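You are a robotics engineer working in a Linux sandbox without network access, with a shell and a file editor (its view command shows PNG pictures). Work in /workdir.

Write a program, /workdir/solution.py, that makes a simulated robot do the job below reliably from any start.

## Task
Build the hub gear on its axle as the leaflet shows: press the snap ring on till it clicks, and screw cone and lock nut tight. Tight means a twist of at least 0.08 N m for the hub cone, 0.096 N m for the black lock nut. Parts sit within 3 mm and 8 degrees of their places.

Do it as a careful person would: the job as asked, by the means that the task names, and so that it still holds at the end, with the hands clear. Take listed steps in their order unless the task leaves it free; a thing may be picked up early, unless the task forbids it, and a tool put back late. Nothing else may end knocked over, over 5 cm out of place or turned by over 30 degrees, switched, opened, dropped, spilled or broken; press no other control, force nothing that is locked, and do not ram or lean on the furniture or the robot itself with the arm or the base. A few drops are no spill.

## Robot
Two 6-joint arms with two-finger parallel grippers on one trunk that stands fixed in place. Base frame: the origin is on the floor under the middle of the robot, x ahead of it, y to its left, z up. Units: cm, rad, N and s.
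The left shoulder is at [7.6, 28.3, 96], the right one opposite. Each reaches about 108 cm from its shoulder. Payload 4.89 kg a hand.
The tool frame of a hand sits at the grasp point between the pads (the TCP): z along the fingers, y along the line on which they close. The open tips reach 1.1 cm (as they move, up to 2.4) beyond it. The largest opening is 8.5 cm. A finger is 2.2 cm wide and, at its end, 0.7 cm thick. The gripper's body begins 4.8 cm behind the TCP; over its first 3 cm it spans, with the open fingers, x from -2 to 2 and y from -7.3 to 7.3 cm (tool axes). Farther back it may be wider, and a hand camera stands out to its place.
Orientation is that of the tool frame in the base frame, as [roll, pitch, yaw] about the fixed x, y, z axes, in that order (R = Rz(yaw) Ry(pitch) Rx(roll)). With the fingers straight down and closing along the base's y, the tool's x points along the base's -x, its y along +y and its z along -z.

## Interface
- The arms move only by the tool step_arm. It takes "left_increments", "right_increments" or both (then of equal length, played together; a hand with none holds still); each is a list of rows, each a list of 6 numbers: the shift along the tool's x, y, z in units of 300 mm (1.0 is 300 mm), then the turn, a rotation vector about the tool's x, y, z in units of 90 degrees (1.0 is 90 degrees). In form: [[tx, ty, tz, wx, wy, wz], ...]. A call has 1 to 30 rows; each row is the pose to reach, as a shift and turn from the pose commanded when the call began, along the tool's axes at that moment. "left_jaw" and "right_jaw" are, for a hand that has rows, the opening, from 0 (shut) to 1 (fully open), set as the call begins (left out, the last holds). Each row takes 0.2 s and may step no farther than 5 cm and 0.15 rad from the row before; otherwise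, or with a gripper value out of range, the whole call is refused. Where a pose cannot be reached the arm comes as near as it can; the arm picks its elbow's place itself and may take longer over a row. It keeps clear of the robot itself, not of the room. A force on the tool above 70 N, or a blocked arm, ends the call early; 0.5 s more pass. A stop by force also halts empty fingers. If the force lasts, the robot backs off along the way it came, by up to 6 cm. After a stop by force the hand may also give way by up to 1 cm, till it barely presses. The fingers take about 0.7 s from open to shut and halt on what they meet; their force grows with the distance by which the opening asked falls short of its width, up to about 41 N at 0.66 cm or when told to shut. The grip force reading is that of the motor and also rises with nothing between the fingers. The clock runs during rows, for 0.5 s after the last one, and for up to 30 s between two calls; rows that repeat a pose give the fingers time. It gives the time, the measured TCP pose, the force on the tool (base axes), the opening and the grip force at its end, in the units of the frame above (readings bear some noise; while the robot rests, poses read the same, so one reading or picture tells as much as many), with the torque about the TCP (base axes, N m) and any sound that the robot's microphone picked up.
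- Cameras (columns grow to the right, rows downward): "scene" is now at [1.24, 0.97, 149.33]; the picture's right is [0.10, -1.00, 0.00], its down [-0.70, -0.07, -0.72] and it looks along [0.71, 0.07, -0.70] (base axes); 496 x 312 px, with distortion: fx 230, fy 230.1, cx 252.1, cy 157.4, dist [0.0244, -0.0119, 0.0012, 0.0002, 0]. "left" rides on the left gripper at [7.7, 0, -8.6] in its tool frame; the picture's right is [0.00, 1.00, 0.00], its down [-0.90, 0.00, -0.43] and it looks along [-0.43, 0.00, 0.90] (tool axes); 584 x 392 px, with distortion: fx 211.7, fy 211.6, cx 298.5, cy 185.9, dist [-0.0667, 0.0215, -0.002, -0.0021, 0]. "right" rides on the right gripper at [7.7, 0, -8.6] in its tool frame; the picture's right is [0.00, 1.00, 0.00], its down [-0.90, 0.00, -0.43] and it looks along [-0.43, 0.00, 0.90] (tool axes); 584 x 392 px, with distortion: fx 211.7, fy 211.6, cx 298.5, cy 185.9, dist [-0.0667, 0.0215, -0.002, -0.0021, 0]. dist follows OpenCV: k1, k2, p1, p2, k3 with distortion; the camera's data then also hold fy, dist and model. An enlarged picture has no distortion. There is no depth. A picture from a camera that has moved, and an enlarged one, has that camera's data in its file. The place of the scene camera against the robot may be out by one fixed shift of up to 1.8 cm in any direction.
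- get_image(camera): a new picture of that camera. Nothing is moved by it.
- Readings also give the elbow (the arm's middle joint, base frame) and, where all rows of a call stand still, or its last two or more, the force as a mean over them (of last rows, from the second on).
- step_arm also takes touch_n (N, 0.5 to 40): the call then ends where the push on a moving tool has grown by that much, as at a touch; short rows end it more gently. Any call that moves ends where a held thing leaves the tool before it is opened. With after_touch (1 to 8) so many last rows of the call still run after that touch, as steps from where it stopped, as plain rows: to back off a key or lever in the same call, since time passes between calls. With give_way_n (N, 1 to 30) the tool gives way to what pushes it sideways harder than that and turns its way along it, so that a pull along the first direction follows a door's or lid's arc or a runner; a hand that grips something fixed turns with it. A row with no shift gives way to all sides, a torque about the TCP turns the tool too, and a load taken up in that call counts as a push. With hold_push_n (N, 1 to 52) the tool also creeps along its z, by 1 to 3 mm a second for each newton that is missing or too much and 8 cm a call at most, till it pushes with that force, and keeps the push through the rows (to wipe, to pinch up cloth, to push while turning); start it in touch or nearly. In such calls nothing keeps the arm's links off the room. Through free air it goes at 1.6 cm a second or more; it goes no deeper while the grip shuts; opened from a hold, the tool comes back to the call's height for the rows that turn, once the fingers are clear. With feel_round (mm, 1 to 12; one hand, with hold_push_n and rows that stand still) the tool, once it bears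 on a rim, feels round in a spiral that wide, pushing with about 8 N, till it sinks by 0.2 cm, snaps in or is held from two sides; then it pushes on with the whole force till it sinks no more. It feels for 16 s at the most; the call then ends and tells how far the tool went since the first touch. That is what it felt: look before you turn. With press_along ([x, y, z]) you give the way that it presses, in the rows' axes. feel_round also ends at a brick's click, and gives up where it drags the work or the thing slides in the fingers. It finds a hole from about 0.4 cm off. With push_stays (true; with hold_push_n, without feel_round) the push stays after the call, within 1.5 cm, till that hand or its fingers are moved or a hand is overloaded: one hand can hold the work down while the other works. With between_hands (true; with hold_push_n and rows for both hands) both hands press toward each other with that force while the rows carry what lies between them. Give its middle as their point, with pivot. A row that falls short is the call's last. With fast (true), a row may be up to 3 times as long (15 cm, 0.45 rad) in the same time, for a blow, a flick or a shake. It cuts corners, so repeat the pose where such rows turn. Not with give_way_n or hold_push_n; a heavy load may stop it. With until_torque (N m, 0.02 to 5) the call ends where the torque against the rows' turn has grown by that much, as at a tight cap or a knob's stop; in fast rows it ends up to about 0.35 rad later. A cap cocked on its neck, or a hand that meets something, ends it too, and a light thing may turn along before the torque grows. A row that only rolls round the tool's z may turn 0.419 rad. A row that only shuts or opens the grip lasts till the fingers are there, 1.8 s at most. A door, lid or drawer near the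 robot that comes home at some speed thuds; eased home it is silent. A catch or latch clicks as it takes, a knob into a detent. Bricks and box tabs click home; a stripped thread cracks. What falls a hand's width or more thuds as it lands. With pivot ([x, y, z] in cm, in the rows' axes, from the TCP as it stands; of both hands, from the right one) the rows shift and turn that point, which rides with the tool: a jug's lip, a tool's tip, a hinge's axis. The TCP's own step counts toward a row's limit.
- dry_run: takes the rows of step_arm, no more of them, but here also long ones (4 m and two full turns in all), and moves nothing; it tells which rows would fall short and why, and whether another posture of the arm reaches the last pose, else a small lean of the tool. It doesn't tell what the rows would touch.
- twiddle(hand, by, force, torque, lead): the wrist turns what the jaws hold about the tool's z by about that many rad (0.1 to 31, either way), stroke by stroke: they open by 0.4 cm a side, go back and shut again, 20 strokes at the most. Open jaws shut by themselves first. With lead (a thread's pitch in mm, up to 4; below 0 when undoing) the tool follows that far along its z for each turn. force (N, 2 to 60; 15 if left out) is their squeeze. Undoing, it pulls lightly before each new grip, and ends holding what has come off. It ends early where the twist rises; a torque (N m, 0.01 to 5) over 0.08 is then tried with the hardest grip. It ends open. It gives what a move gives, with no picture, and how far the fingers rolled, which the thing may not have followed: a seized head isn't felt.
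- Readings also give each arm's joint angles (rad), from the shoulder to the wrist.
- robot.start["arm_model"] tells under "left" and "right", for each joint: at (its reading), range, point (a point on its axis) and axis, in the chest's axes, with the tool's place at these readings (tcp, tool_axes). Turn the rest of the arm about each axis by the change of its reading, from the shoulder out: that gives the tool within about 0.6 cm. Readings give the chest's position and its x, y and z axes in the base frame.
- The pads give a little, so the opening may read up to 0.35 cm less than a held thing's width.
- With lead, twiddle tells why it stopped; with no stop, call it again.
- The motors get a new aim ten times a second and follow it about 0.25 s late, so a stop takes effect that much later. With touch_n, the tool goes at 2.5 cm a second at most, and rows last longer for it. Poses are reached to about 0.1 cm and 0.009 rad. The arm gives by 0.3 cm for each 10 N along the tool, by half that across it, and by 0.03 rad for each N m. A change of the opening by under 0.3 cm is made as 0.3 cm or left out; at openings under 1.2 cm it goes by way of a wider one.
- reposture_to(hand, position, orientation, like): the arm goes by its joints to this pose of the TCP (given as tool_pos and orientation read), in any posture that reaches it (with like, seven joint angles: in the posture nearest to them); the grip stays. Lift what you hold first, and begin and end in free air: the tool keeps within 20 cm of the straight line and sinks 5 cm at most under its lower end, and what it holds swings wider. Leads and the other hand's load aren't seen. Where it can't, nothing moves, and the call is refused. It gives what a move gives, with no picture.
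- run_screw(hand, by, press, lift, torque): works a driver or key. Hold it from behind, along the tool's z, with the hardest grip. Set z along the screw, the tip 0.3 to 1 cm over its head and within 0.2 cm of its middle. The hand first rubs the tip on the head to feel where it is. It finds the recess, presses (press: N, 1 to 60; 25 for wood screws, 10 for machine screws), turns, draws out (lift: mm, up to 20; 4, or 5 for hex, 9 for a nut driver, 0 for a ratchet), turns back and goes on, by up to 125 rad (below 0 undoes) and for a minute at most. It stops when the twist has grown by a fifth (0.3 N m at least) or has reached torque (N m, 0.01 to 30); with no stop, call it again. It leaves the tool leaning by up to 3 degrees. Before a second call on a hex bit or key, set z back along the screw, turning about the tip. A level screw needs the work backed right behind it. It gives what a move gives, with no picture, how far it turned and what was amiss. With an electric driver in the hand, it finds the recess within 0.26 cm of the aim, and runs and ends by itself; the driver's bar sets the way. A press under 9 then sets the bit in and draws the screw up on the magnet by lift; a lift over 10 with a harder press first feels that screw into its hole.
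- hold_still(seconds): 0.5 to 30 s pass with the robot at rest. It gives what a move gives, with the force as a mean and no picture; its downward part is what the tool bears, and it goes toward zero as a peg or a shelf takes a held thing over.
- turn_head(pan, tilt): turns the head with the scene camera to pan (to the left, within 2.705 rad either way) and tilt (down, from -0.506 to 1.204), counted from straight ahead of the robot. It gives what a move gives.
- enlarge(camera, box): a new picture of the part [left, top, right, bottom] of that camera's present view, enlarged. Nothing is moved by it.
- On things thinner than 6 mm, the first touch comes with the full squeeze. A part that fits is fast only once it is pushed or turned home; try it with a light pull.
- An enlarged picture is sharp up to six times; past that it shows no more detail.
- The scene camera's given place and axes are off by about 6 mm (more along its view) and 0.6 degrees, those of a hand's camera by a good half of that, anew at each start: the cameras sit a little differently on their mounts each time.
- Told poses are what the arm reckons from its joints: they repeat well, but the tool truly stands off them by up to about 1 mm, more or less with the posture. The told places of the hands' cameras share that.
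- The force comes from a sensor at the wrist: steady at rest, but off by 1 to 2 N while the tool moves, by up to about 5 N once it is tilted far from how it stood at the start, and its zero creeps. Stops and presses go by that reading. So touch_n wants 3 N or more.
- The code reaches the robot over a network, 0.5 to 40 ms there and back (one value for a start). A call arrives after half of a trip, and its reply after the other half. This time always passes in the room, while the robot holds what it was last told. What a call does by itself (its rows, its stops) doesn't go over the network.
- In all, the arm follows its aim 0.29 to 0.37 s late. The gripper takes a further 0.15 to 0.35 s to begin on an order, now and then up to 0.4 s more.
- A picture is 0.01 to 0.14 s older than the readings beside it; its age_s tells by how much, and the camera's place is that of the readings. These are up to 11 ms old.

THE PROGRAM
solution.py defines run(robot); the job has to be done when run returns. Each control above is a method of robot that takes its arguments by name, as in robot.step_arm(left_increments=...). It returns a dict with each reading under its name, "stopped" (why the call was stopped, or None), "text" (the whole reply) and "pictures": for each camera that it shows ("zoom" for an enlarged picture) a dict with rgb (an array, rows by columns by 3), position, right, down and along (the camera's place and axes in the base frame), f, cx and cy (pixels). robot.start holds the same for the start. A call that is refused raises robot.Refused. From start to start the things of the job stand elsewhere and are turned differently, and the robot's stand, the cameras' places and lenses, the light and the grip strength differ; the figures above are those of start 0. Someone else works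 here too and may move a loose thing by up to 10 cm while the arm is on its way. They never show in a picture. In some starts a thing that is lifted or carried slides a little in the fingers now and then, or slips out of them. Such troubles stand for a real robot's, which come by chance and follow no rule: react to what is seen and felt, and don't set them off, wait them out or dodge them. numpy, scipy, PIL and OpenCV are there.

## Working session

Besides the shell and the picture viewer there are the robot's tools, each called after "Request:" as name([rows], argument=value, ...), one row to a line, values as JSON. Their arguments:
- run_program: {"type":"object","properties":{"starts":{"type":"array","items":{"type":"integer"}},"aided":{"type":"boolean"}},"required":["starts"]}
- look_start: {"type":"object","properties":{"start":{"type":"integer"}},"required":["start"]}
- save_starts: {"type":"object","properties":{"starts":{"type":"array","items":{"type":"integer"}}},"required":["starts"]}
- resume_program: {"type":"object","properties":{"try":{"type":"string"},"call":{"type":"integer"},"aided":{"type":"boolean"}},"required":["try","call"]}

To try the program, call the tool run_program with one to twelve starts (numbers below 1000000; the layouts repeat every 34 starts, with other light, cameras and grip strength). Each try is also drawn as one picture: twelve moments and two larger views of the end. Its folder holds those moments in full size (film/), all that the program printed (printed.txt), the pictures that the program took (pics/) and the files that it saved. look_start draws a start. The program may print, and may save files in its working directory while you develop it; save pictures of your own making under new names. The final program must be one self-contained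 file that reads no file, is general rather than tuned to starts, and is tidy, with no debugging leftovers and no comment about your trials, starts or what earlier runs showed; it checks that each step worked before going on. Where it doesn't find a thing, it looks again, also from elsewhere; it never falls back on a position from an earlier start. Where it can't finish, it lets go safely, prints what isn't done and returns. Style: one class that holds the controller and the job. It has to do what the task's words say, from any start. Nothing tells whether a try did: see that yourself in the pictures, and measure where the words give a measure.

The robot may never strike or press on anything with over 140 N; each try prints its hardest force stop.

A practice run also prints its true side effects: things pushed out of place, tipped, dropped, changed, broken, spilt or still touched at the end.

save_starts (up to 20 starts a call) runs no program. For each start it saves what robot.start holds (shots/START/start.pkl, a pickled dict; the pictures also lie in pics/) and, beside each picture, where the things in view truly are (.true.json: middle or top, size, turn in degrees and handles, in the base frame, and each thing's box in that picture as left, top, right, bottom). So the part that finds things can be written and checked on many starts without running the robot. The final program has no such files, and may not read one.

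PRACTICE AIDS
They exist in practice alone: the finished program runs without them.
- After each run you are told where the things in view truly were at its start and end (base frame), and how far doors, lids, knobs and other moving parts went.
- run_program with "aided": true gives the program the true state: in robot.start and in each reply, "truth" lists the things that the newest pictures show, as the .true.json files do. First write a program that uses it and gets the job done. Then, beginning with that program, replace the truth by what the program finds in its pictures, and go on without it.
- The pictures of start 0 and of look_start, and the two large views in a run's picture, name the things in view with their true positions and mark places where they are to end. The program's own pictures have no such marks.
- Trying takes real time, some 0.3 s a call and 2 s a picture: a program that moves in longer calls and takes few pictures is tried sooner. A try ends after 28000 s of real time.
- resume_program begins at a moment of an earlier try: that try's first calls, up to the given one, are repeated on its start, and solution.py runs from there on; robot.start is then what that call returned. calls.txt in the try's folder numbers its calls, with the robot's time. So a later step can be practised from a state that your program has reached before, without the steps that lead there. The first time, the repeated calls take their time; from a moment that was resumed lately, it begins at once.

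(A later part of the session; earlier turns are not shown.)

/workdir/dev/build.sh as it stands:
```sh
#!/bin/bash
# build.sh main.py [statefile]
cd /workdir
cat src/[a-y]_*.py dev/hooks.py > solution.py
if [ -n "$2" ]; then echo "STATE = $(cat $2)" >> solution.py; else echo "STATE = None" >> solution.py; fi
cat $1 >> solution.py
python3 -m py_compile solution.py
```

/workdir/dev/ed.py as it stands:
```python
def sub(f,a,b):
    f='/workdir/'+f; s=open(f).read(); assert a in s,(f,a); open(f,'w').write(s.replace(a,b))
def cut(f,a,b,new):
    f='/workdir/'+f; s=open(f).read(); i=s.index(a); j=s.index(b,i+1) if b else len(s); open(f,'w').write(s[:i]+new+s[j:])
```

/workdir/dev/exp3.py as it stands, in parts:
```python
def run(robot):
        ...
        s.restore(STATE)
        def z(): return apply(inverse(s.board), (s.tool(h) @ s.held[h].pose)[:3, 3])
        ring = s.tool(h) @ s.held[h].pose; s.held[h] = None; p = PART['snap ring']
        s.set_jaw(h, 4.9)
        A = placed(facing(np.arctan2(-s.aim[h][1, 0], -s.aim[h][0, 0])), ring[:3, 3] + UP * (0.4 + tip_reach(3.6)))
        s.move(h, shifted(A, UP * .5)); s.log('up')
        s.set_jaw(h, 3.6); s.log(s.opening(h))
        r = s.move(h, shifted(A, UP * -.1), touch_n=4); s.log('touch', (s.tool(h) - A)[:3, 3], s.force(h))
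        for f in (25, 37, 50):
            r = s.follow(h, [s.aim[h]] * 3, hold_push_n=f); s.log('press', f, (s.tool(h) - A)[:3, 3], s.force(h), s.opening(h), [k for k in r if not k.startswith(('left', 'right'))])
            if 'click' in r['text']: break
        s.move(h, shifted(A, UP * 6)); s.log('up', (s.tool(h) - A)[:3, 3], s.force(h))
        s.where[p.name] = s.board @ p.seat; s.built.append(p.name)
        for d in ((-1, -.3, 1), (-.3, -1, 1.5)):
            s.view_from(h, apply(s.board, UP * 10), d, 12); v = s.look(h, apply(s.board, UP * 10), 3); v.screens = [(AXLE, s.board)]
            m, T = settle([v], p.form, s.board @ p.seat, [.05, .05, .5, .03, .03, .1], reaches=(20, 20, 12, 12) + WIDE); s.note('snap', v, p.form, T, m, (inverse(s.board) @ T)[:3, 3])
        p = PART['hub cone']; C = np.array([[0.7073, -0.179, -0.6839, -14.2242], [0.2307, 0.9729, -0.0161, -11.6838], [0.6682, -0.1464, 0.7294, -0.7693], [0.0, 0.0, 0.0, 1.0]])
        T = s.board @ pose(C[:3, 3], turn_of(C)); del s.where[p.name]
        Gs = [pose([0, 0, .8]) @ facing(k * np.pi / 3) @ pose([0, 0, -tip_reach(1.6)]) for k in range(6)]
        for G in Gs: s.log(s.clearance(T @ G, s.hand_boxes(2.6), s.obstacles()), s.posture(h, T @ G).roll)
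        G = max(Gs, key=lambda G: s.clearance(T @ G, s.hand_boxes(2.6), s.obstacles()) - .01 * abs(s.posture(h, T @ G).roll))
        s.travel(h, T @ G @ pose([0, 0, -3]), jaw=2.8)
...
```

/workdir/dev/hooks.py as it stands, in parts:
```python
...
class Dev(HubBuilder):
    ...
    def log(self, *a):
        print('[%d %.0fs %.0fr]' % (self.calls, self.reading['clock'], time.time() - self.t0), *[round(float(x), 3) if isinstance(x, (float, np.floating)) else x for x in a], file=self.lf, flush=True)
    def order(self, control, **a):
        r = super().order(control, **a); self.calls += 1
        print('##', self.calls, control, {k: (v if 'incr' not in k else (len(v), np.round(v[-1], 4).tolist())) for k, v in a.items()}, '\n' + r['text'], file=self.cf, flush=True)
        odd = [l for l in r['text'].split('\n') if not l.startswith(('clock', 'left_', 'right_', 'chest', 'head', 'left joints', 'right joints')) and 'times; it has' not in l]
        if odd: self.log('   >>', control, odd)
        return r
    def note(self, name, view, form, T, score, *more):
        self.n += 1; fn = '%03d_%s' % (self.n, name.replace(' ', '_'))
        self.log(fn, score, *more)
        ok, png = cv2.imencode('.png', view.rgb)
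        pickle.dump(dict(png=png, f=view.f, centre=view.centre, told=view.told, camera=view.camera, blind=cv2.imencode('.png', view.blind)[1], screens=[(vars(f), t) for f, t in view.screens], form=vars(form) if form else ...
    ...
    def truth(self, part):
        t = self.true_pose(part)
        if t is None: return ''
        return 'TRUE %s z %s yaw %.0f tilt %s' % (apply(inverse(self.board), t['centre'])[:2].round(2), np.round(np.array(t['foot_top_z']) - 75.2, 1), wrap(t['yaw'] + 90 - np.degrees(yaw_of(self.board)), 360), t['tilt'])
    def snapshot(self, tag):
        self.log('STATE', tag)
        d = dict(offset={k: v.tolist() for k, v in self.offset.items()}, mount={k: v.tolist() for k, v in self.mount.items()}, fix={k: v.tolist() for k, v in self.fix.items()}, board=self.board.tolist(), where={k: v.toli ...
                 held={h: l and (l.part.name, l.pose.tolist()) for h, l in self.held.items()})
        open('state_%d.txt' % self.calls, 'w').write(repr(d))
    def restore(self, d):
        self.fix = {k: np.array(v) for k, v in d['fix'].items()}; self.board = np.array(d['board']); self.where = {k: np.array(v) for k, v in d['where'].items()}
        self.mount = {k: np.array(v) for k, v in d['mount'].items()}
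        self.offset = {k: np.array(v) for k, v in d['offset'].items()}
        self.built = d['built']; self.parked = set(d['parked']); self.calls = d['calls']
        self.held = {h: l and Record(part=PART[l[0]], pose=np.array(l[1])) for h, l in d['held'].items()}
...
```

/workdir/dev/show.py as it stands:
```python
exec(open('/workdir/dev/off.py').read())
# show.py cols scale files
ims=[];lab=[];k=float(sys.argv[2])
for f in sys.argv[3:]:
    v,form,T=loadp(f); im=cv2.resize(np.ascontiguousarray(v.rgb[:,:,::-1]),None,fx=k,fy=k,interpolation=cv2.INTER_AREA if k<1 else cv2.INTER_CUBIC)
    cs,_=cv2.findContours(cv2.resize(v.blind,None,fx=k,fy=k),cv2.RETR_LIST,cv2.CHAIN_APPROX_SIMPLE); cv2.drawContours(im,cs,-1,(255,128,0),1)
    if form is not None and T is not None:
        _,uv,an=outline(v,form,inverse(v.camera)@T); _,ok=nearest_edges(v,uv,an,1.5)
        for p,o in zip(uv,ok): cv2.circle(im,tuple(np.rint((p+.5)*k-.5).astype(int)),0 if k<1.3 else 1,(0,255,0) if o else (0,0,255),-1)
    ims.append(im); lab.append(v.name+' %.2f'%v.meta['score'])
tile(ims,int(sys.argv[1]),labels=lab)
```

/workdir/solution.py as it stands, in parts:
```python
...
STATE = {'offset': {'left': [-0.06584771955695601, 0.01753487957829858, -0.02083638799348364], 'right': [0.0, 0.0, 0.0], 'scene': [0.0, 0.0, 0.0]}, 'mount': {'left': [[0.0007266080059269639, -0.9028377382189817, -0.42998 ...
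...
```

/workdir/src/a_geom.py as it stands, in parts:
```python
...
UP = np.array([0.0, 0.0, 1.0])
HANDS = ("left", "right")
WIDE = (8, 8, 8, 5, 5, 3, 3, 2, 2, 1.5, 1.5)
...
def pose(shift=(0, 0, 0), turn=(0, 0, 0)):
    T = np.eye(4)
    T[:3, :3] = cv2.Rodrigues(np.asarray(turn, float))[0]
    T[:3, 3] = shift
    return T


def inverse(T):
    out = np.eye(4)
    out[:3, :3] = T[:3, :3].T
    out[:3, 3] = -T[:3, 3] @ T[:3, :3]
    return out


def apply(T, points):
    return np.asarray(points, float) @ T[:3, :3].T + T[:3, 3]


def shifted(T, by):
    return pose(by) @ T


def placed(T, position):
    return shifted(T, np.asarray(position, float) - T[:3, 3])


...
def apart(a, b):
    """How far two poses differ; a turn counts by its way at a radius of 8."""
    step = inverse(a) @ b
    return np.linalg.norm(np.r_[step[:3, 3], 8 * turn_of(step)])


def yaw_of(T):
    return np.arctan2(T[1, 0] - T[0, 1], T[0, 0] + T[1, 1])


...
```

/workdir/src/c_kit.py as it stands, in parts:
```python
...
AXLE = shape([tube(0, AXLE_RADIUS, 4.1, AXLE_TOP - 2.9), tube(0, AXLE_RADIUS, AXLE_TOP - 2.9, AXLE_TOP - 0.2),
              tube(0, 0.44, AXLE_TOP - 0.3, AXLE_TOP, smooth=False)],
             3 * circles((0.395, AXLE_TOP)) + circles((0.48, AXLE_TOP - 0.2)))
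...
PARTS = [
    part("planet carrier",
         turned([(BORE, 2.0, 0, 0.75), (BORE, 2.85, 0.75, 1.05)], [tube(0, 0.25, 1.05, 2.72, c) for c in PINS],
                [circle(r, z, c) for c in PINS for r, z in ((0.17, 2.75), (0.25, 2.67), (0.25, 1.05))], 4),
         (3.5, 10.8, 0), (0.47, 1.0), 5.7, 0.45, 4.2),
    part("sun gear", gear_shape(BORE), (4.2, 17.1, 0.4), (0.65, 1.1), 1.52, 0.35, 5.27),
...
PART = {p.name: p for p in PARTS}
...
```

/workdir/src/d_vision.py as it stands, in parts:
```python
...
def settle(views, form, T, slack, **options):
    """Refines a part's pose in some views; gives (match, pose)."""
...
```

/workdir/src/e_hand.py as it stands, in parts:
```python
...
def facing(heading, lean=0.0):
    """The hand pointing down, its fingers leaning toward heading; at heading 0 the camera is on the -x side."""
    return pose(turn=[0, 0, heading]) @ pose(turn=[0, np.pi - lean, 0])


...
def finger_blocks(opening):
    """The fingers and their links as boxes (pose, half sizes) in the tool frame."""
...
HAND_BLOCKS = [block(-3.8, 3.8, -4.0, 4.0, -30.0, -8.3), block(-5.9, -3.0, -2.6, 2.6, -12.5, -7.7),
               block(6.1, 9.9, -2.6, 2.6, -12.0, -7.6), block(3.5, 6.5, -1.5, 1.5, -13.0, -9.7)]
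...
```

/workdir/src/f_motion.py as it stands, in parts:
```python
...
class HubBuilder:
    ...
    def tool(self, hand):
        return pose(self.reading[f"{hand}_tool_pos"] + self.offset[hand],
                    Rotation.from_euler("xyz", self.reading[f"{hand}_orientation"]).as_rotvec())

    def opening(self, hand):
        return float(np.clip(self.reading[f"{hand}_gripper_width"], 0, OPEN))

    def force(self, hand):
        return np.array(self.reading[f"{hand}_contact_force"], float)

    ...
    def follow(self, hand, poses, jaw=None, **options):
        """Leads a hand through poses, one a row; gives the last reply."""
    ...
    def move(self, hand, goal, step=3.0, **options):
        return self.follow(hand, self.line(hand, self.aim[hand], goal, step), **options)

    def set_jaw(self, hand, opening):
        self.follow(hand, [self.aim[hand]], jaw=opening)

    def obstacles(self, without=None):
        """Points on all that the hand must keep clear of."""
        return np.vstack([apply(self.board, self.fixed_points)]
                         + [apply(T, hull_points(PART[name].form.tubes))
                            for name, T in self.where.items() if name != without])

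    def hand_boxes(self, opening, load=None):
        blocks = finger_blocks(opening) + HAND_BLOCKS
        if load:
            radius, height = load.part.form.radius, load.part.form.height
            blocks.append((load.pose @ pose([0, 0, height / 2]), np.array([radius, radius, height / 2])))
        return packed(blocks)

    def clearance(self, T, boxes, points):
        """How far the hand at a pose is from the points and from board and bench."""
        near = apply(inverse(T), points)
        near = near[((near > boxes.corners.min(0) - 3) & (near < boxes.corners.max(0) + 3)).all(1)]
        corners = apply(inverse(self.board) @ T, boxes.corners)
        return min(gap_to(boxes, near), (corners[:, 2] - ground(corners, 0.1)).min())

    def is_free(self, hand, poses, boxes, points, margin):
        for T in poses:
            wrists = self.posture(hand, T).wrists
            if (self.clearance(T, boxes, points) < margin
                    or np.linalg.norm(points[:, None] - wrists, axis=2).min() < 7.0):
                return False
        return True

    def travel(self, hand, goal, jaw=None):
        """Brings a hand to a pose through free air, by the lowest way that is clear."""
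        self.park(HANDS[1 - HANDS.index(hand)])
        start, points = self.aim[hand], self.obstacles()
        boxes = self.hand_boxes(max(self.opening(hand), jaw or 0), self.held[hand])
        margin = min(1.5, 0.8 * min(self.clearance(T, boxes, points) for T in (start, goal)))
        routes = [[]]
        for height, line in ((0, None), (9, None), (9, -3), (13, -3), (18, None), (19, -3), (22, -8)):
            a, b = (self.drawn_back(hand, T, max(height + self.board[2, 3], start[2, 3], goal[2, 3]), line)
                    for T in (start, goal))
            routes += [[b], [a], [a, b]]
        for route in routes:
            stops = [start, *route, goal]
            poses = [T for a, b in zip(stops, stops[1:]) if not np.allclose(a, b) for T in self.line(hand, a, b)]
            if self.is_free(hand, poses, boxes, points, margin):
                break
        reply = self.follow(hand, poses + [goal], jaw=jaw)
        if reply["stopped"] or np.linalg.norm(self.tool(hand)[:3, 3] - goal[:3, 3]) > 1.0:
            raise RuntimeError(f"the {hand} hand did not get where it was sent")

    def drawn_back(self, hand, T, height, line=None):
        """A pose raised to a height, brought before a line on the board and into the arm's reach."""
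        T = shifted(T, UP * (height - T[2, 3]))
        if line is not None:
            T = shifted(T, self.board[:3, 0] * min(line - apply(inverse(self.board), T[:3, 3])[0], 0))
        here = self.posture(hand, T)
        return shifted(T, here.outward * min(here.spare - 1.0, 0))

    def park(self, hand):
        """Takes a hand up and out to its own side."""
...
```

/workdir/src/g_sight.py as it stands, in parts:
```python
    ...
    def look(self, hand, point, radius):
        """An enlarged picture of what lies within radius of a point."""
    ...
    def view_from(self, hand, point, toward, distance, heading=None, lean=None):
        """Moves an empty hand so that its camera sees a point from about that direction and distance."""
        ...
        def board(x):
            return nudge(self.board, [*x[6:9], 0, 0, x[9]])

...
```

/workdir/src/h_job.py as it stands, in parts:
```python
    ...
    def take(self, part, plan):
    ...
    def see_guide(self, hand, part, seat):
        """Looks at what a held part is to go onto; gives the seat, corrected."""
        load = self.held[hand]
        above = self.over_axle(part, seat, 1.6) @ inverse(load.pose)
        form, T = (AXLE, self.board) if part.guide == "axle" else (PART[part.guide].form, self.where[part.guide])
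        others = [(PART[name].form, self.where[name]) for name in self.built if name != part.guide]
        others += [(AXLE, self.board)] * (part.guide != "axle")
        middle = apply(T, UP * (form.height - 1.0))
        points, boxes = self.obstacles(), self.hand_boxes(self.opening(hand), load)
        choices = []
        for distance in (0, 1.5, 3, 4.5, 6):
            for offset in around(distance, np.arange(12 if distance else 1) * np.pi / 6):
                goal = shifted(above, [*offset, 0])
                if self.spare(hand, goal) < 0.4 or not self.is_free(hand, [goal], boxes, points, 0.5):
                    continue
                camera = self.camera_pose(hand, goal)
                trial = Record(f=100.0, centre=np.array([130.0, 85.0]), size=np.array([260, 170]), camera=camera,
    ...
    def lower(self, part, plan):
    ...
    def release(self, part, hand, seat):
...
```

```bash
cd /workdir && python3 - <<'E'
exec(open('dev/ed.py').read())
cut('src/f_motion.py','    def travel(','    def drawn_back','''    def travel(self, hand, goal, jaw=None):
        """Brings a hand to a pose through free air, by the lowest way that is clear."""
        self.park(HANDS[1 - HANDS.index(hand)])
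        poses = self.route(hand, goal, jaw or self.opening(hand))
        reply = self.follow(hand, poses, jaw=jaw)
        if reply["stopped"] or np.linalg.norm(self.tool(hand)[:3, 3] - goal[:3, 3]) > 1.0:
            raise RuntimeError(f"the {hand} hand did not get where it was sent")

    def route(self, hand, goal, opening):
        """Rows to a goal that keep their distance from all things, also while the fingers move."""
        start, points, load = self.aim[hand], self.obstacles(), self.held[hand]
        early, late = self.hand_boxes(*np.linspace(self.opening(hand), opening, 4), load=load), self.hand_boxes(opening, load=load)
        ends = [(T, self.clearance(T, boxes, points) - 0.1) for T, boxes in ((start, early), (goal, late))]
        routes = [[]]
        for height, line in ((0, None), (6, None), (10, None), (10, -3), (14, -3), (18, None), (19, -3), (23, -8)):
            a, b = (self.drawn_back(hand, T, max(height + self.board[2, 3], start[2, 3], goal[2, 3]), line)
                    for T in (start, goal))
            routes += [[b], [a], [a, b], [a, placed(a, b[:3, 3]), b], [a, placed(b, a[:3, 3]), b]]
        for margin, growth in ((1.5, 0.3), (0.6, 0.1)):
            for route in routes:
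                stops = [start, *route, goal]
                poses = [T for a, b in zip(stops, stops[1:]) if apart(a, b) > 0.01 for T in self.line(hand, a, b)]
                if all(self.is_free(hand, [T], early if k < 9 else late, points,
                                    min(margin, *(gap + growth * np.linalg.norm((T - E)[:3, 3]) for E, gap in ends)))
                       for k, T in enumerate(poses)):
                    return poses + [goal]
        raise RuntimeError(f"there is no free way for the {hand} hand")

''')
sub('src/f_motion.py','''    def hand_boxes(self, opening, load=None):
        blocks = finger_blocks(opening) + HAND_BLOCKS
''','''    def hand_boxes(self, *openings, load=None):
        blocks = [b for opening in openings for b in finger_blocks(opening)] + HAND_BLOCKS
''')
sub('src/h_job.py','self.hand_boxes(self.opening(hand), load)','self.hand_boxes(self.opening(hand), load=load)')
sub('dev/exp3.py',"for f in (25, 37, 50):","for f in (38, 50):")
sub('dev/exp3.py',"if 'click' in r['text']: break","if 'heard' in r: s.log(repr(r['heard'])); break")
sub('dev/exp3.py',"s.move(h, shifted(A, UP * 6));","s.move(h, shifted(A, UP * 6), jaw=4.2);")
sub('dev/exp3.py',"for d in ((-1, -.3, 1), (-.3, -1, 1.5)):","for d in ((-.3, -1, 1.5),):")
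E
dev/build.sh dev/exp3.py runs/007_start11/state_436.txt
```

```text
(no output)
```

Request:
resume_program(try="007_start11", call=436, aided=true)

```text
start 11: the program ran to its end; ended at 817 s after 24 calls; force stops 0; side effects: hg cone is still touched; picture: runs/011_start11/film.png
truly, at the start (base frame, cm): planet carrier middle [81.1, 3.1, 76.6], turned -95.0 degrees; sun gear middle [82.3, 9.3, 76.1], turned -95.0 degrees; planet gear middle [67.2, 1.6, 76.1], turned -95.0 degrees; planet gear middle [67.6, 6.6, 76.1], turned -95.0 degrees; planet gear middle [68.1, 11.6, 76.1], turned -95.0 degrees; planet gear middle [68.5, 16.6, 76.1], turned -95.0 degrees; carrier plate middle [73.7, 3.0, 76.4], turned -95.0 degrees; gear ring middle [81.8, 18.4, 76.3], turned -95.0 degrees; clutch middle [75.0, 10.2, 76.2], turned -95.0 degrees; clutch spring middle [74.9, 25.4, 74.7], turned 24.0 degrees; spring collar middle [71.7, 21.6, 76.2], turned -95.0 degrees; ball ring middle [66.4, -10.0, 75.9], turned 171.0 degrees; ball cage middle [78.4, -26.8, 76.3], turned -95.0 degrees; driver middle [80.4, -37.5, 76.3], turned -83.0 degrees; hub sprocket middle [68.6, -18.3, 76.1], turned -95.0 degrees; lock washer middle [63.2, -29.2, 76.2], turned -95.0 degrees
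truly, at the end (base frame, cm): planet carrier middle [76.7, -7.4, 80.8], turned -92.0 degrees; gear ring middle [76.6, -7.4, 81.6], turned 130.0 degrees; spring collar middle [76.7, -7.4, 84.9], turned 34.0 degrees; ball ring middle [76.6, -7.4, 83.0], turned 174.0 degrees; driver middle [76.8, -7.3, 84.4], turned -49.0 degrees; hub sprocket middle [76.8, -7.3, 84.5], turned -95.0 degrees; lock washer middle [63.2, -29.2, 76.2], turned -95.0 degrees; snap ring middle [76.8, -7.3, 85.2], turned -95.0 degrees; hub cone middle [76.7, -7.4, 86.4], turned -35.0 degrees; black lock nut middle [63.7, -34.9, 76.1], turned -95.0 degrees; axle stand middle [76.7, -7.4, 81.6], turned -95.0 degrees; hub gear board middle [73.6, -7.5, 75.3], turned -95.0 degrees; leaflet middle [95.7, -8.7, 87.3], turned -95.0 degrees
```

```bash
cd /workdir; cat runs/011*/log.txt | cut -c1-260; tail -5 runs/011*/calls.txt; python3 dev/show.py 3 0.8 runs/011*/0*.pkl
```

```text
[438 784s 23r] up
[439 786s 24r] 3.64
[440 787s 37r]    >> step_arm ["stopped in row 2 (right hand): the force on the tool changed by as much as was asked; the commanded pose now lies on the row's line, as far along as the tool got"]
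[440 787s 37r] touch [ 0.072 -0.02  -0.001] [-0.2  0.7  0.7]
[441 789s 87r]    >> step_arm ['heard: snap']
[441 789s 87r] press 38 [ 0.082  0.09  -0.111] [-4.6 -1.9 31. ] 3.44 ['stopped', 'text', 'clock', 'chest position', 'chest axes', 'head pan, tilt', 'heard', 'truth', 'pictures']
[441 789s 87r] 'snap'
[442 791s 105r] up [-0.068 -0.1    4.429] [-0.4  0.5 -0.1]
[444 794s 108r] 001_snap 0.896 [0.158 0.02  9.835]
[444 794s 108r] 0.01 0.057
[444 794s 108r] -0.52 -0.99
[444 794s 108r] -0.498 -2.037
[444 794s 108r] 0.01 -3.084
[444 794s 108r] -0.52 2.152
[444 794s 108r] -0.498 1.105
[446 801s 113r] 002_pre 0.745 [ 0.166 -0.026  0.013]
[448 804s 123r] grip 1.6 [-1.6  2.  -2. ]
[450 806s 131r] 003_held_hub_cone 0.683 [ 0.109 -0.079 -0.15 ] [ 0.59  -0.453  0.482] TRUE [-16.11 -11.9 ] z [1.6 4.7] yaw 67 tilt 45
[450 806s 131r] [[-1.     0.006  0.009 -0.094]
 [ 0.006  1.    -0.008 -0.005]
 [-0.009 -0.008 -1.     3.326]
 [ 0.     0.     0.     1.   ]]
[452 811s 139r] 004_held_hub_cone 0.674 [-0.005 -0.001 -0.004] [-0.39  -0.373 -0.2  ] TRUE [ 0.72 -1.28] z [14.7 16. ] yaw 60 tilt 0
[453 811s 139r] 005_guide_axle 0.744 [ 0.066 -0.083  0.006] [0. 0. 0.]
[455 814s 142r] aligned [-0.011  0.004  0.001] [0.  0.8 0.2] drop 0
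[455 814s 142r] STATE over
[456 817s 185r]    >> step_arm ["stopped in row 11 (right hand): the force on the tool changed by as much as was asked; the commanded pose now lies on the row's line, as far along as the tool got"]
[456 817s 185r] down [ 0.224 -0.059 10.329] [3.6 0.8 0.3]
[457 817s 187r] 006_cone 0
[457 817s 187r] STATE end
456 811.5 s enlarge
457 812.7 s step_arm
458 813.8 s step_arm
459 816.9 s step_arm
460 817.0 s enlarge
```

View /workdir/pics/m.png

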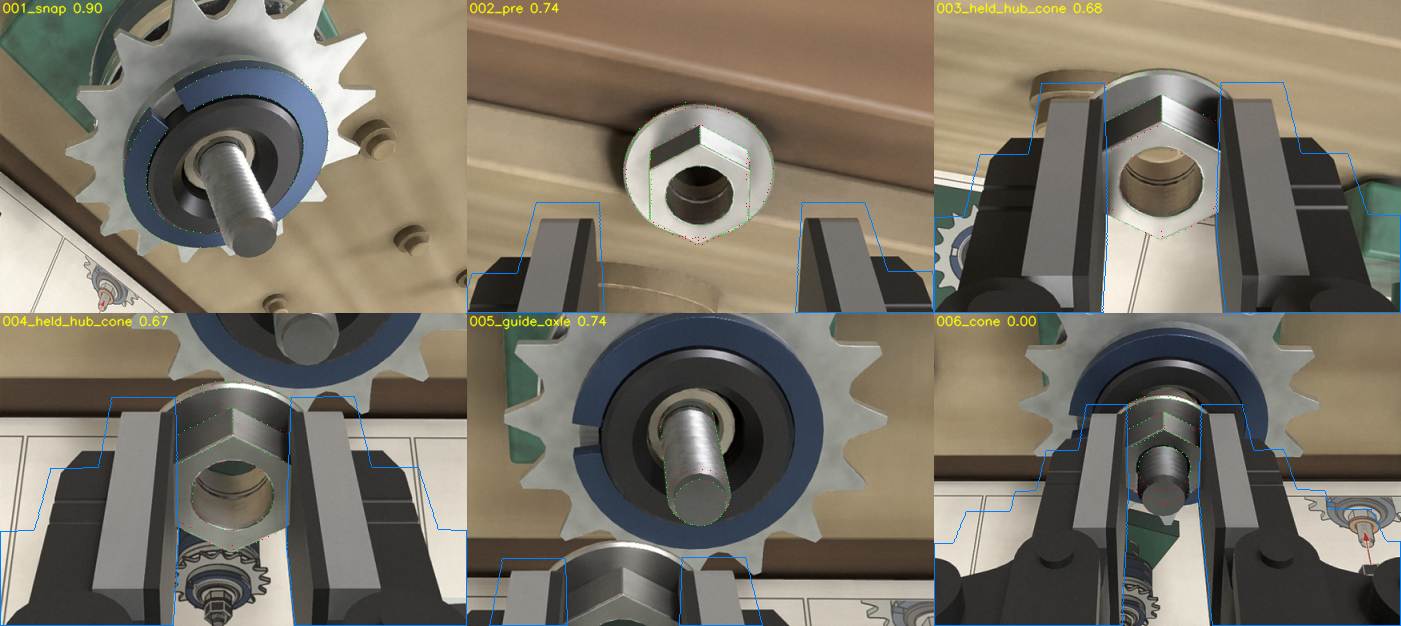

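```bash
cd /workdir && cat > dev/exp4.py <<'E'

def run(robot):
    s = Dev(robot); h = 'right'
    try:
        s.restore(STATE); s.where['snap ring'] = s.board @ PART['snap ring'].seat
        def z(): return apply(inverse(s.board), s.tool(h)[:3, 3])
        def st(): return z(), s.force(h), s.reading[h + '_wrist_torque'], s.opening(h), s.reading[h + '_grip_force'], s.reading[h + '_joint angles'][-1]
        def screw(p, tq):
            r = s.follow(h, [s.aim[h]] * 2, hold_push_n=5); s.log('push', *st(), s.truth(p))
            s.set_jaw(h, 2.4); s.log('open', *st(), s.truth(p))
            hold = s.held[h].pose
            for k in range(7):
                G = placed(s.tool(h) @ hold, [*axle, (s.tool(h) @ hold)[2, 3]])
                v = s.look(h, G[:3, 3] + UP, 2); v.screens = [(AXLE, placed(s.board, [*axle, s.board[2, 3]]))]
                m, T = max((settle([v], p.form, G @ pose([0, 0, dz], UP * a), [.03, .03, .5, 0, 0, .2], reaches=(20, 20, 12, 12) + WIDE) for a in np.arange(4) * np.pi / 12 for dz in (-.15, .15)), key=lambda f: f[0])
                s.note(p.name, v, p.form, T, m, (inverse(s.board) @ T)[:3, 3], np.degrees(yaw_of(T)), s.truth(p))
                if k and ('twist' in r['text'] or 'torque' in str(r['stopped'])) and 'no stop' not in r['text']: break
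                if k == 0:
                    s.move(h, placed(facing(np.arctan2(-s.aim[h][1, 0], -s.aim[h][0, 0])), [*axle, s.aim[h][2, 3]])); s.log('centred', *st())
                r = s.order('twiddle', hand=h, by=3.14 if k < 2 else 6.28, lead=1.5, torque=tq); s.aim[h] = s.tool(h)
                s.log('twiddled', *st(), s.truth(p), {k: v for k, v in r.items() if not k.startswith(('left', 'right', 'chest', 'truth', 'text', 'head'))})
        p = PART['hub cone']; axle = apply(s.board, [.066, -.05, 0])[:2]
        screw(p, 0.13)
        s.release(p, h, s.board @ p.seat); s.snapshot('cone')
        for p in PARTS[-2:]:
            plan = s.plan(p, s.where[p.name]); h = plan.hand
            s.take(p, plan); seat = s.lower(p, plan)
            if p.flats:
                r = s.move(h, shifted(s.aim[h], -UP * 1.7), step=.4, touch_n=7); s.log('down', *st())
                screw(p, 0.15)
            s.release(p, h, seat); s.snapshot(p.name)
        for d in ((-1, -.3, 1), (-.3, -1, 1), (0, 1, 1)):
            s.view_from(h, apply(s.board, UP * 11), d, 11); v = s.look(h, apply(s.board, UP * 11), 2.2); s.note('end', v, p.form, seat, 0, s.truth(p), s.truth(PARTS[-2]), s.truth(PARTS[-3]))
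        s.park(h)
    except Exception:
        s.log(traceback.format_exc())
E
dev/build.sh dev/exp4.py runs/011_start11/state_457.txt
```

```text
(no output)
```

Request:
resume_program(try="011_start11", call=460, aided=true)

```text
start 11: the program ran to its end; ended at 948 s after 70 calls; force stops 0; side effects: hg cone on the floor; picture: runs/012_start11/film.png
truly, at the start (base frame, cm): planet carrier middle [81.1, 3.1, 76.6], turned -95.0 degrees; sun gear middle [82.3, 9.3, 76.1], turned -95.0 degrees; planet gear middle [67.2, 1.6, 76.1], turned -95.0 degrees; planet gear middle [67.6, 6.6, 76.1], turned -95.0 degrees; planet gear middle [68.1, 11.6, 76.1], turned -95.0 degrees; planet gear middle [68.5, 16.6, 76.1], turned -95.0 degrees; carrier plate middle [73.7, 3.0, 76.4], turned -95.0 degrees; gear ring middle [81.8, 18.4, 76.3], turned -95.0 degrees; clutch middle [75.0, 10.2, 76.2], turned -95.0 degrees; clutch spring middle [74.9, 25.4, 74.7], turned 24.0 degrees; spring collar middle [71.7, 21.6, 76.2], turned -95.0 degrees; ball ring middle [66.4, -10.0, 75.9], turned 171.0 degrees; ball cage middle [78.4, -26.8, 76.3], turned -95.0 degrees; driver middle [80.4, -37.5, 76.3], turned -83.0 degrees; hub sprocket middle [68.6, -18.3, 76.1], turned -95.0 degrees; lock washer middle [63.2, -29.2, 76.2], turned -95.0 degrees
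truly, at the end (base frame, cm): planet carrier middle [76.7, -7.4, 80.8], turned -92.0 degrees; gear ring middle [76.6, -7.4, 81.6], turned 130.0 degrees; spring collar middle [76.7, -7.4, 84.9], turned 38.0 degrees; ball ring middle [76.6, -7.4, 83.0], turned 174.0 degrees; driver middle [76.8, -7.3, 84.4], turned -49.0 degrees; hub sprocket middle [76.8, -7.3, 84.5], turned -95.0 degrees; lock washer middle [76.7, -7.4, 85.4], turned -73.0 degrees; snap ring middle [76.8, -7.3, 85.2], turned -95.0 degrees; hub cone middle [65.5, 34.0, 0.6], turned -172.0 degrees; black lock nut middle [76.8, -6.4, 86.4], turned 168.0 degrees; spinner middle [65.3, -49.4, 76.2], turned -95.0 degrees; cog middle [65.7, -56.5, 76.2], turned -95.0 degrees; thumb lever middle [72.9, -49.9, 76.2], turned -95.0 degrees; bell base middle [68.7, -65.3, 79.6], turned -95.0 degrees; bicycle bell board middle [68.4, -65.3, 75.2], turned -95.0 degrees; striker ring middle [63.6, -73.4, 76.2], turned -95.0 degrees
```

```bash
cd /workdir; cat runs/012*/log.txt | cut -c1-420; python3 dev/show.py 4 0.6 runs/012*/00*.pkl runs/012*/0*end.pkl
```

```text
[458 817s 33r] push [ 0.01  -0.071 15.95 ] [-1.3 -0.2  5.9] [-0.05, -0.01, 0.0] 1.6 50.9 0.372 TRUE [-0.29 -0.07] z [12.9 14.2] yaw 60 tilt 1
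[459 818s 71r]    >> step_arm ['heard: thud']
[459 818s 71r] open [-0.    -0.072 15.95 ] [-0.2  0.7  0.5] [-0.09, -0.02, 0.0] 2.4 0.0 0.372 TRUE [-18.96 -10.35] z [-5.2 -1.8] yaw 96 tilt 71
[460 818s 72r] 001_hub_cone 0.076 [ 0.069 -0.046 12.552] 29.432 TRUE [-19.75 -10.52] z [-8.1 -4.6] yaw 101 tilt 80
[461 820s 73r]    >> step_arm ['heard: thud, thud, thud']
[461 820s 73r] centred [ 0.073 -0.106 15.65 ] [0.  0.9 0.3] [-0.14, 0.0, 0.0] 2.4 0.0 0.374
[462 822s 74r]    >> twiddle ['fingers rolled: 0.0', 'strokes: 0', 'stopped: the jaws are shut, and hold nothing']
[462 822s 74r] twiddled [ 0.073 -0.106 15.65 ] [-0.5  0.9  0.3] [-0.13, -0.07, 0.0] 0.0 40.4 0.374 TRUE [-14.69  40.22] z [-75.2 -73.9] yaw -77 tilt 0 {'stopped': 'the jaws are shut, and hold nothing', 'clock': 822.1, 'fingers rolled': 0.0, 'strokes': 0, 'pictures': {}}
[463 822s 75r] 002_hub_cone 0.024 [ 0.066 -0.049 12.028] 5.957 TRUE [-14.69  40.22] z [-75.2 -73.9] yaw -77 tilt 0
[464 824s 77r]    >> twiddle ['fingers rolled: 0.0', 'strokes: 0', 'stopped: the jaws are shut, and hold nothing']
[464 824s 77r] twiddled [ 0.073 -0.106 15.65 ] [-0.3  0.9  0.2] [-0.13, -0.03, 0.01] 0.0 40.6 0.374 TRUE [-14.69  40.22] z [-75.2 -73.9] yaw -77 tilt 0 {'stopped': 'the jaws are shut, and hold nothing', 'clock': 824.5, 'fingers rolled': 0.0, 'strokes': 0, 'pictures': {}}
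[465 824s 77r] 003_hub_cone 0.014 [ 0.064 -0.049 12.317] -4.948 TRUE [-14.69  40.22] z [-75.2 -73.9] yaw -77 tilt 0
[466 827s 79r]    >> twiddle ['fingers rolled: 0.0', 'strokes: 0', 'stopped: the jaws are shut, and hold nothing']
[466 827s 79r] twiddled [ 0.073 -0.106 15.65 ] [-0.2  0.8  0.5] [-0.11, -0.03, 0.0] 0.0 40.5 0.374 TRUE [-14.69  40.22] z [-75.2 -73.9] yaw -77 tilt 0 {'stopped': 'the jaws are shut, and hold nothing', 'clock': 826.9, 'fingers rolled': 0.0, 'strokes': 0, 'pictures': {}}
[467 827s 79r] 004_hub_cone 0.034 [ 0.065 -0.053 12.532] 10.036 TRUE [-14.69  40.22] z [-75.2 -73.9] yaw -77 tilt 0
[468 829s 81r]    >> twiddle ['fingers rolled: 0.0', 'strokes: 0', 'stopped: the jaws are shut, and hold nothing']
[468 829s 81r] twiddled [ 0.073 -0.106 15.65 ] [0.  0.8 0.3] [-0.12, 0.0, 0.0] 0.0 40.1 0.374 TRUE [-14.69  40.22] z [-75.2 -73.9] yaw -77 tilt 0 {'stopped': 'the jaws are shut, and hold nothing', 'clock': 829.3, 'fingers rolled': 0.0, 'strokes': 0, 'pictures': {}}
[469 829s 82r] 005_hub_cone 0.036 [ 0.066 -0.054 12.543] 25.04 TRUE [-14.69  40.22] z [-75.2 -73.9] yaw -77 tilt 0
[470 832s 84r]    >> twiddle ['fingers rolled: 0.0', 'strokes: 0', 'stopped: the jaws are shut, and hold nothing']
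[470 832s 84r] twiddled [ 0.073 -0.106 15.65 ] [-0.2  0.8  0.3] [-0.12, -0.02, 0.0] 0.0 39.7 0.374 TRUE [-14.69  40.22] z [-75.2 -73.9] yaw -77 tilt 0 {'stopped': 'the jaws are shut, and hold nothing', 'clock': 831.7, 'fingers rolled': 0.0, 'strokes': 0, 'pictures': {}}
[471 832s 84r] 006_hub_cone 0.036 [ 0.066 -0.054 12.545] 25.039 TRUE [-14.69  40.22] z [-75.2 -73.9] yaw -77 tilt 0
[472 834s 86r]    >> twiddle ['fingers rolled: 0.0', 'strokes: 0', 'stopped: the jaws are shut, and hold nothing']
[472 834s 86r] twiddled [ 0.073 -0.106 15.65 ] [-0.6  0.6  0.2] [-0.09, -0.07, 0.0] 0.0 40.6 0.374 TRUE [-14.69  40.22] z [-75.2 -73.9] yaw -77 tilt 0 {'stopped': 'the jaws are shut, and hold nothing', 'clock': 834.1, 'fingers rolled': 0.0, 'strokes': 0, 'pictures': {}}
[473 834s 86r] 007_hub_cone 0.016 [ 0.064 -0.052 12.477] 25.048 TRUE [-14.69  40.22] z [-75.2 -73.9] yaw -77 tilt 0
[474 836s 88r]    >> twiddle ['fingers rolled: 0.0', 'strokes: 0', 'stopped: the jaws are shut, and hold nothing']
[474 836s 88r] twiddled [ 0.073 -0.106 15.65 ] [-0.3  1.   0.5] [-0.13, -0.05, 0.0] 0.0 40.1 0.374 TRUE [-14.69  40.22] z [-75.2 -73.9] yaw -77 tilt 0 {'stopped': 'the jaws are shut, and hold nothing', 'clock': 836.5, 'fingers rolled': 0.0, 'strokes': 0, 'pictures': {}}
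[475 838s 89r] released 2.0 [-0.3  0.9  0.2] None
[476 839s 90r] STATE cone
[478 844s 93r] 008_pre_lock_washer 0.766 [ 0.035 -0.007  0.   ]
[480 846s 94r] down None [-0.01   0.049  0.069] [-0.3  0.9  0.4]
[481 848s 109r] grip 2.0 51.1 [-0.011  0.049  0.059] [-0.3  0.7  0.9]
[483 850s 120r] 009_held_lock_washer 0.866 [-0.029  0.023 -0.003] [-0.21   0.297  0.   ] TRUE [-11.43 -22.84] z [4.4 4.6] yaw 0 tilt 0
[485 855s 128r] 010_held_lock_washer 0.833 [-0.012  0.013  0.   ] [ 0.088 -0.092  0.   ] TRUE [2.56 1.79] z [14.6 14.8] yaw 22 tilt 0
[486 855s 129r] 011_guide_axle 0.732 [ 0.071 -0.088  0.005] [0. 0. 0.]
[488 858s 132r] aligned [-0.064 -0.059 -0.022] [ 0.   0.8 -0.1] drop 0
[489 860s 139r]   stage None [ 0.056 -0.028  0.047] [-0.2  0.6  0.4] TRUE [ 0.22 -0.12] z [12.4 12.6] yaw 22 tilt 0
[490 861s 142r]   stage None [ 0.056 -0.028  0.027] [-0.5  0.6 -0.4] TRUE [ 0.12 -0.13] z [13.4 13.6] yaw 22 tilt 0
[491 864s 146r]   stage None [0.006 0.002 0.027] [-0.8  0.5 -0.4] TRUE [ 0.11 -0.03] z [11.4 11.7] yaw 22 tilt 0
[492 865s 151r] released 2.36 [-0.7  0.4 -0.2] None
[493 867s 152r] STATE lock washer
[495 872s 155r] 012_pre_lock_nut 0.815 [ 0.014 -0.032  0.   ]
[497 874s 157r] down None [-0.08   0.043  0.065] [-0.1  0.6 -0.1]
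[498 876s 163r] grip 1.6 51.1 [0.009 0.035 0.048] [0.  0.6 0. ]
[500 878s 172r] 013_held_lock_nut 0.798 [-0.002  0.011 -0.001] [-0.074 -0.17  -0.051] 
[502 883s 178r] 014_held_lock_nut 0.679 [ 0.142 -0.01   0.007] [ 0.084 -0.203 -0.102] 
[503 883s 179r] 015_guide_axle 0.807 [ 0.059 -0.094  0.004] [0. 0. 0.]
[505 886s 181r] aligned [0.013 0.025 0.034] [-0.1  0.9  0.1] drop 0
[506 887s 197r]    >> step_arm ["stopped in row 5 (right hand): the force on the tool changed by as much as was asked; the commanded pose now lies on the row's line, as far along as the tool got"]
[506 887s 197r] down [-0.154 -0.035 15.22 ] [-0.4  0.6  0.7] [-0.09, -0.05, 0.0] 1.6 51.1 0.382
[507 888s 228r] push [-0.154 -0.035 15.22 ] [-1.3  0.3  6. ] [-0.1, -0.1, 0.01] 1.6 51.0 0.382 
[508 890s 254r] open [-0.154 -0.035 15.22 ] [-0.6  0.6 -0.2] [-0.09, -0.08, 0.02] 2.4 0.1 0.382 
[509 890s 255r] 016_lock_nut 0.279 [ 0.064 -0.022 12.456] -7.852 
[510 891s 256r] centred [ 0.096 -0.134 14.92 ] [-0.1  0.3  0.4] [-0.05, 0.0, -0.01] 2.4 0.0 0.368
[511 912s 477r]    >> twiddle ['fingers rolled: 2.269', 'strokes: 2', 'stopped: the grip shut on nothing']
[511 912s 477r] twiddled [ 0.084 -0.115 14.6  ] [-0.7  0.9  0.5] [-0.09, -0.04, -0.03] 0.92 51.0 -0.497  {'stopped': 'the grip shut on nothing', 'clock': 912.1, 'fingers rolled': 2.269, 'strokes': 2, 'pictures': {}}
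[512 912s 478r] 017_lock_nut 0.234 [ 0.051 -0.053 11.852] 36.216 
[513 924s 726r]    >> twiddle ['fingers rolled: 0.017', 'strokes: 2', 'stopped: the twist at the wrist rose to the torque asked for']
[513 924s 726r] twiddled [ 0.073 -0.106 14.6  ] [-0.6  0.7  0.3] [-0.08, -0.09, 0.0] 1.6 0.1 -0.384  {'stopped': 'the twist at the wrist rose to the torque asked for', 'clock': 924.4, 'fingers rolled': 0.017, 'strokes': 2, 'pictures': {}}
[514 924s 727r] 018_lock_nut 0.178 [ 0.079 -0.042 12.154] 72.864 
[515 926s 728r] released 2.0 [-0.5  0.5  0.3] None
[516 927s 729r] STATE lock nut
[518 930s 731r] 019_end 0  TRUE [ 0.11 -0.03] z [ 9.8 10.6] yaw 22 tilt 14 TRUE [-14.69  40.22] z [-75.2 -73.9] yaw -77 tilt 0
[520 934s 734r] 020_end 0  TRUE [ 0.11 -0.03] z [ 9.8 10.6] yaw 22 tilt 14 TRUE [-14.69  40.22] z [-75.2 -73.9] yaw -77 tilt 0
[522 939s 739r] 021_end 0  TRUE [ 0.11 -0.03] z [ 9.8 10.6] yaw 22 tilt 14 TRUE [-14.69  40.22] z [-75.2 -73.9] yaw -77 tilt 0
```

View /workdir/pics/m.png

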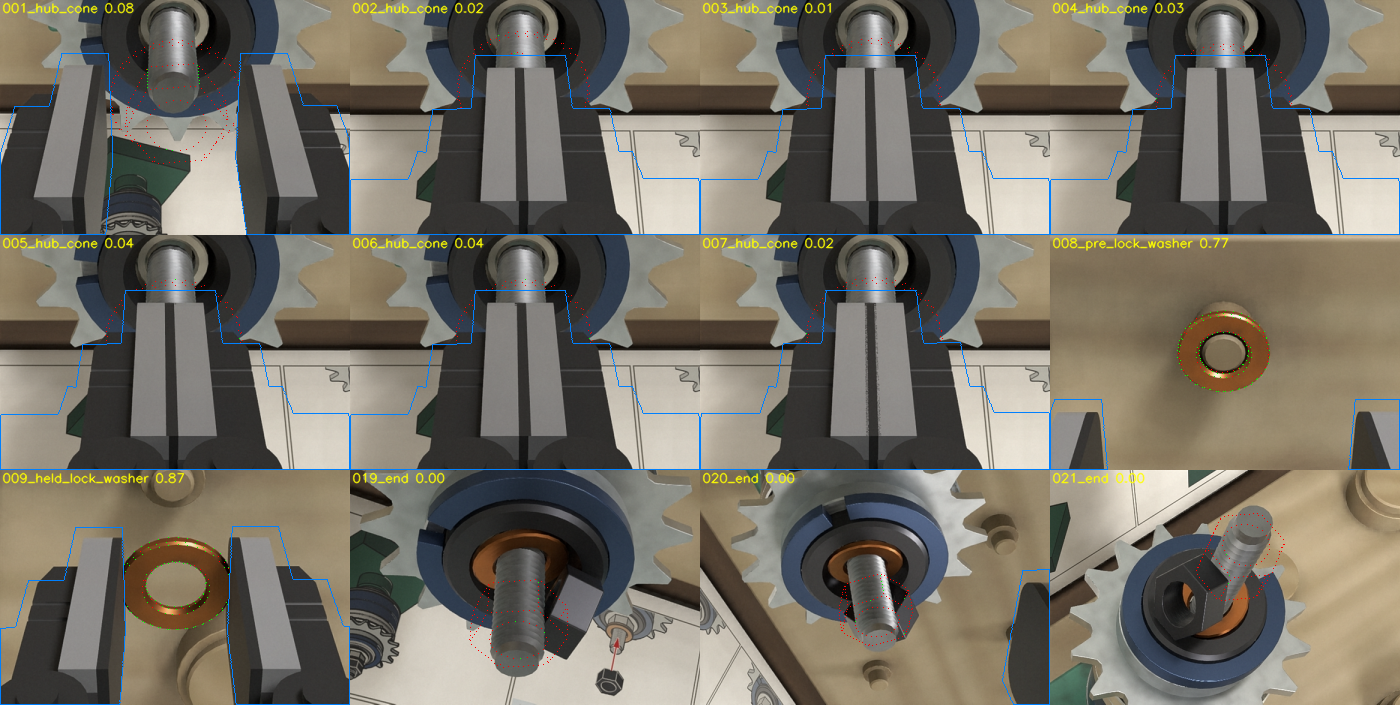

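```bash
cd /workdir && python3 dev/show.py 3 0.8 runs/012*/01[2-7]*.pkl; grep -A22 '^## 511' runs/012*/replies.txt | cut -c1-200; ls runs/012*/film; cat runs/012*/printed.txt | head
```

```text
## 511 twiddle {'hand': 'right', 'by': 3.14, 'lead': 1.5, 'torque': 0.15} 
clock: 912.1
left_tool_pos: [52.03, 47.87, 106.14]
left_orientation: [3.138, -0.002, -3.136]
left_contact_force: [-0.3, 0.4, 0.3]
left_mean force: [-0.07, 0.4, 0.05]
left_wrist_torque: [-0.06, -0.05, -0.01]
left_gripper_width: 8.52
left_grip_force: 0.0
left_joint angles: [-0.417, -0.093, 0.0, 1.868, 1.773, 1.574, -0.412]
left_elbow: [2.7, 39.8, 138.3]
right_tool_pos: [76.67, -7.48, 89.78]
right_orientation: [3.133, -0.002, -2.363]
right_contact_force: [-0.7, 0.9, 0.5]
right_mean force: [-0.75, 0.68, 0.45]
right_wrist_torque: [-0.09, -0.04, -0.03]
right_gripper_width: 0.92
right_grip_force: 51.0
right_joint angles: [0.281, 0.792, 0.0, 1.084, 1.869, 1.564, -0.497]
right_elbow: [34.92, -32.91, 125.9]
chest position: [0.01, 0.0, 96.02]
chest axes: [[1.0, 0.0, 0.0], [0.0, 1.0, 0.0], [0.0, 0.0, 1.0]]
head pan, tilt: [-0.136, 0.777]
00_782s.png
01_782s.png
02_815s.png
03_815s.png
04_815s.png
05_860s.png
06_860s.png
07_912s.png
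08_912s.png
09_912s.png
10_948s.png
11_948s.png
```

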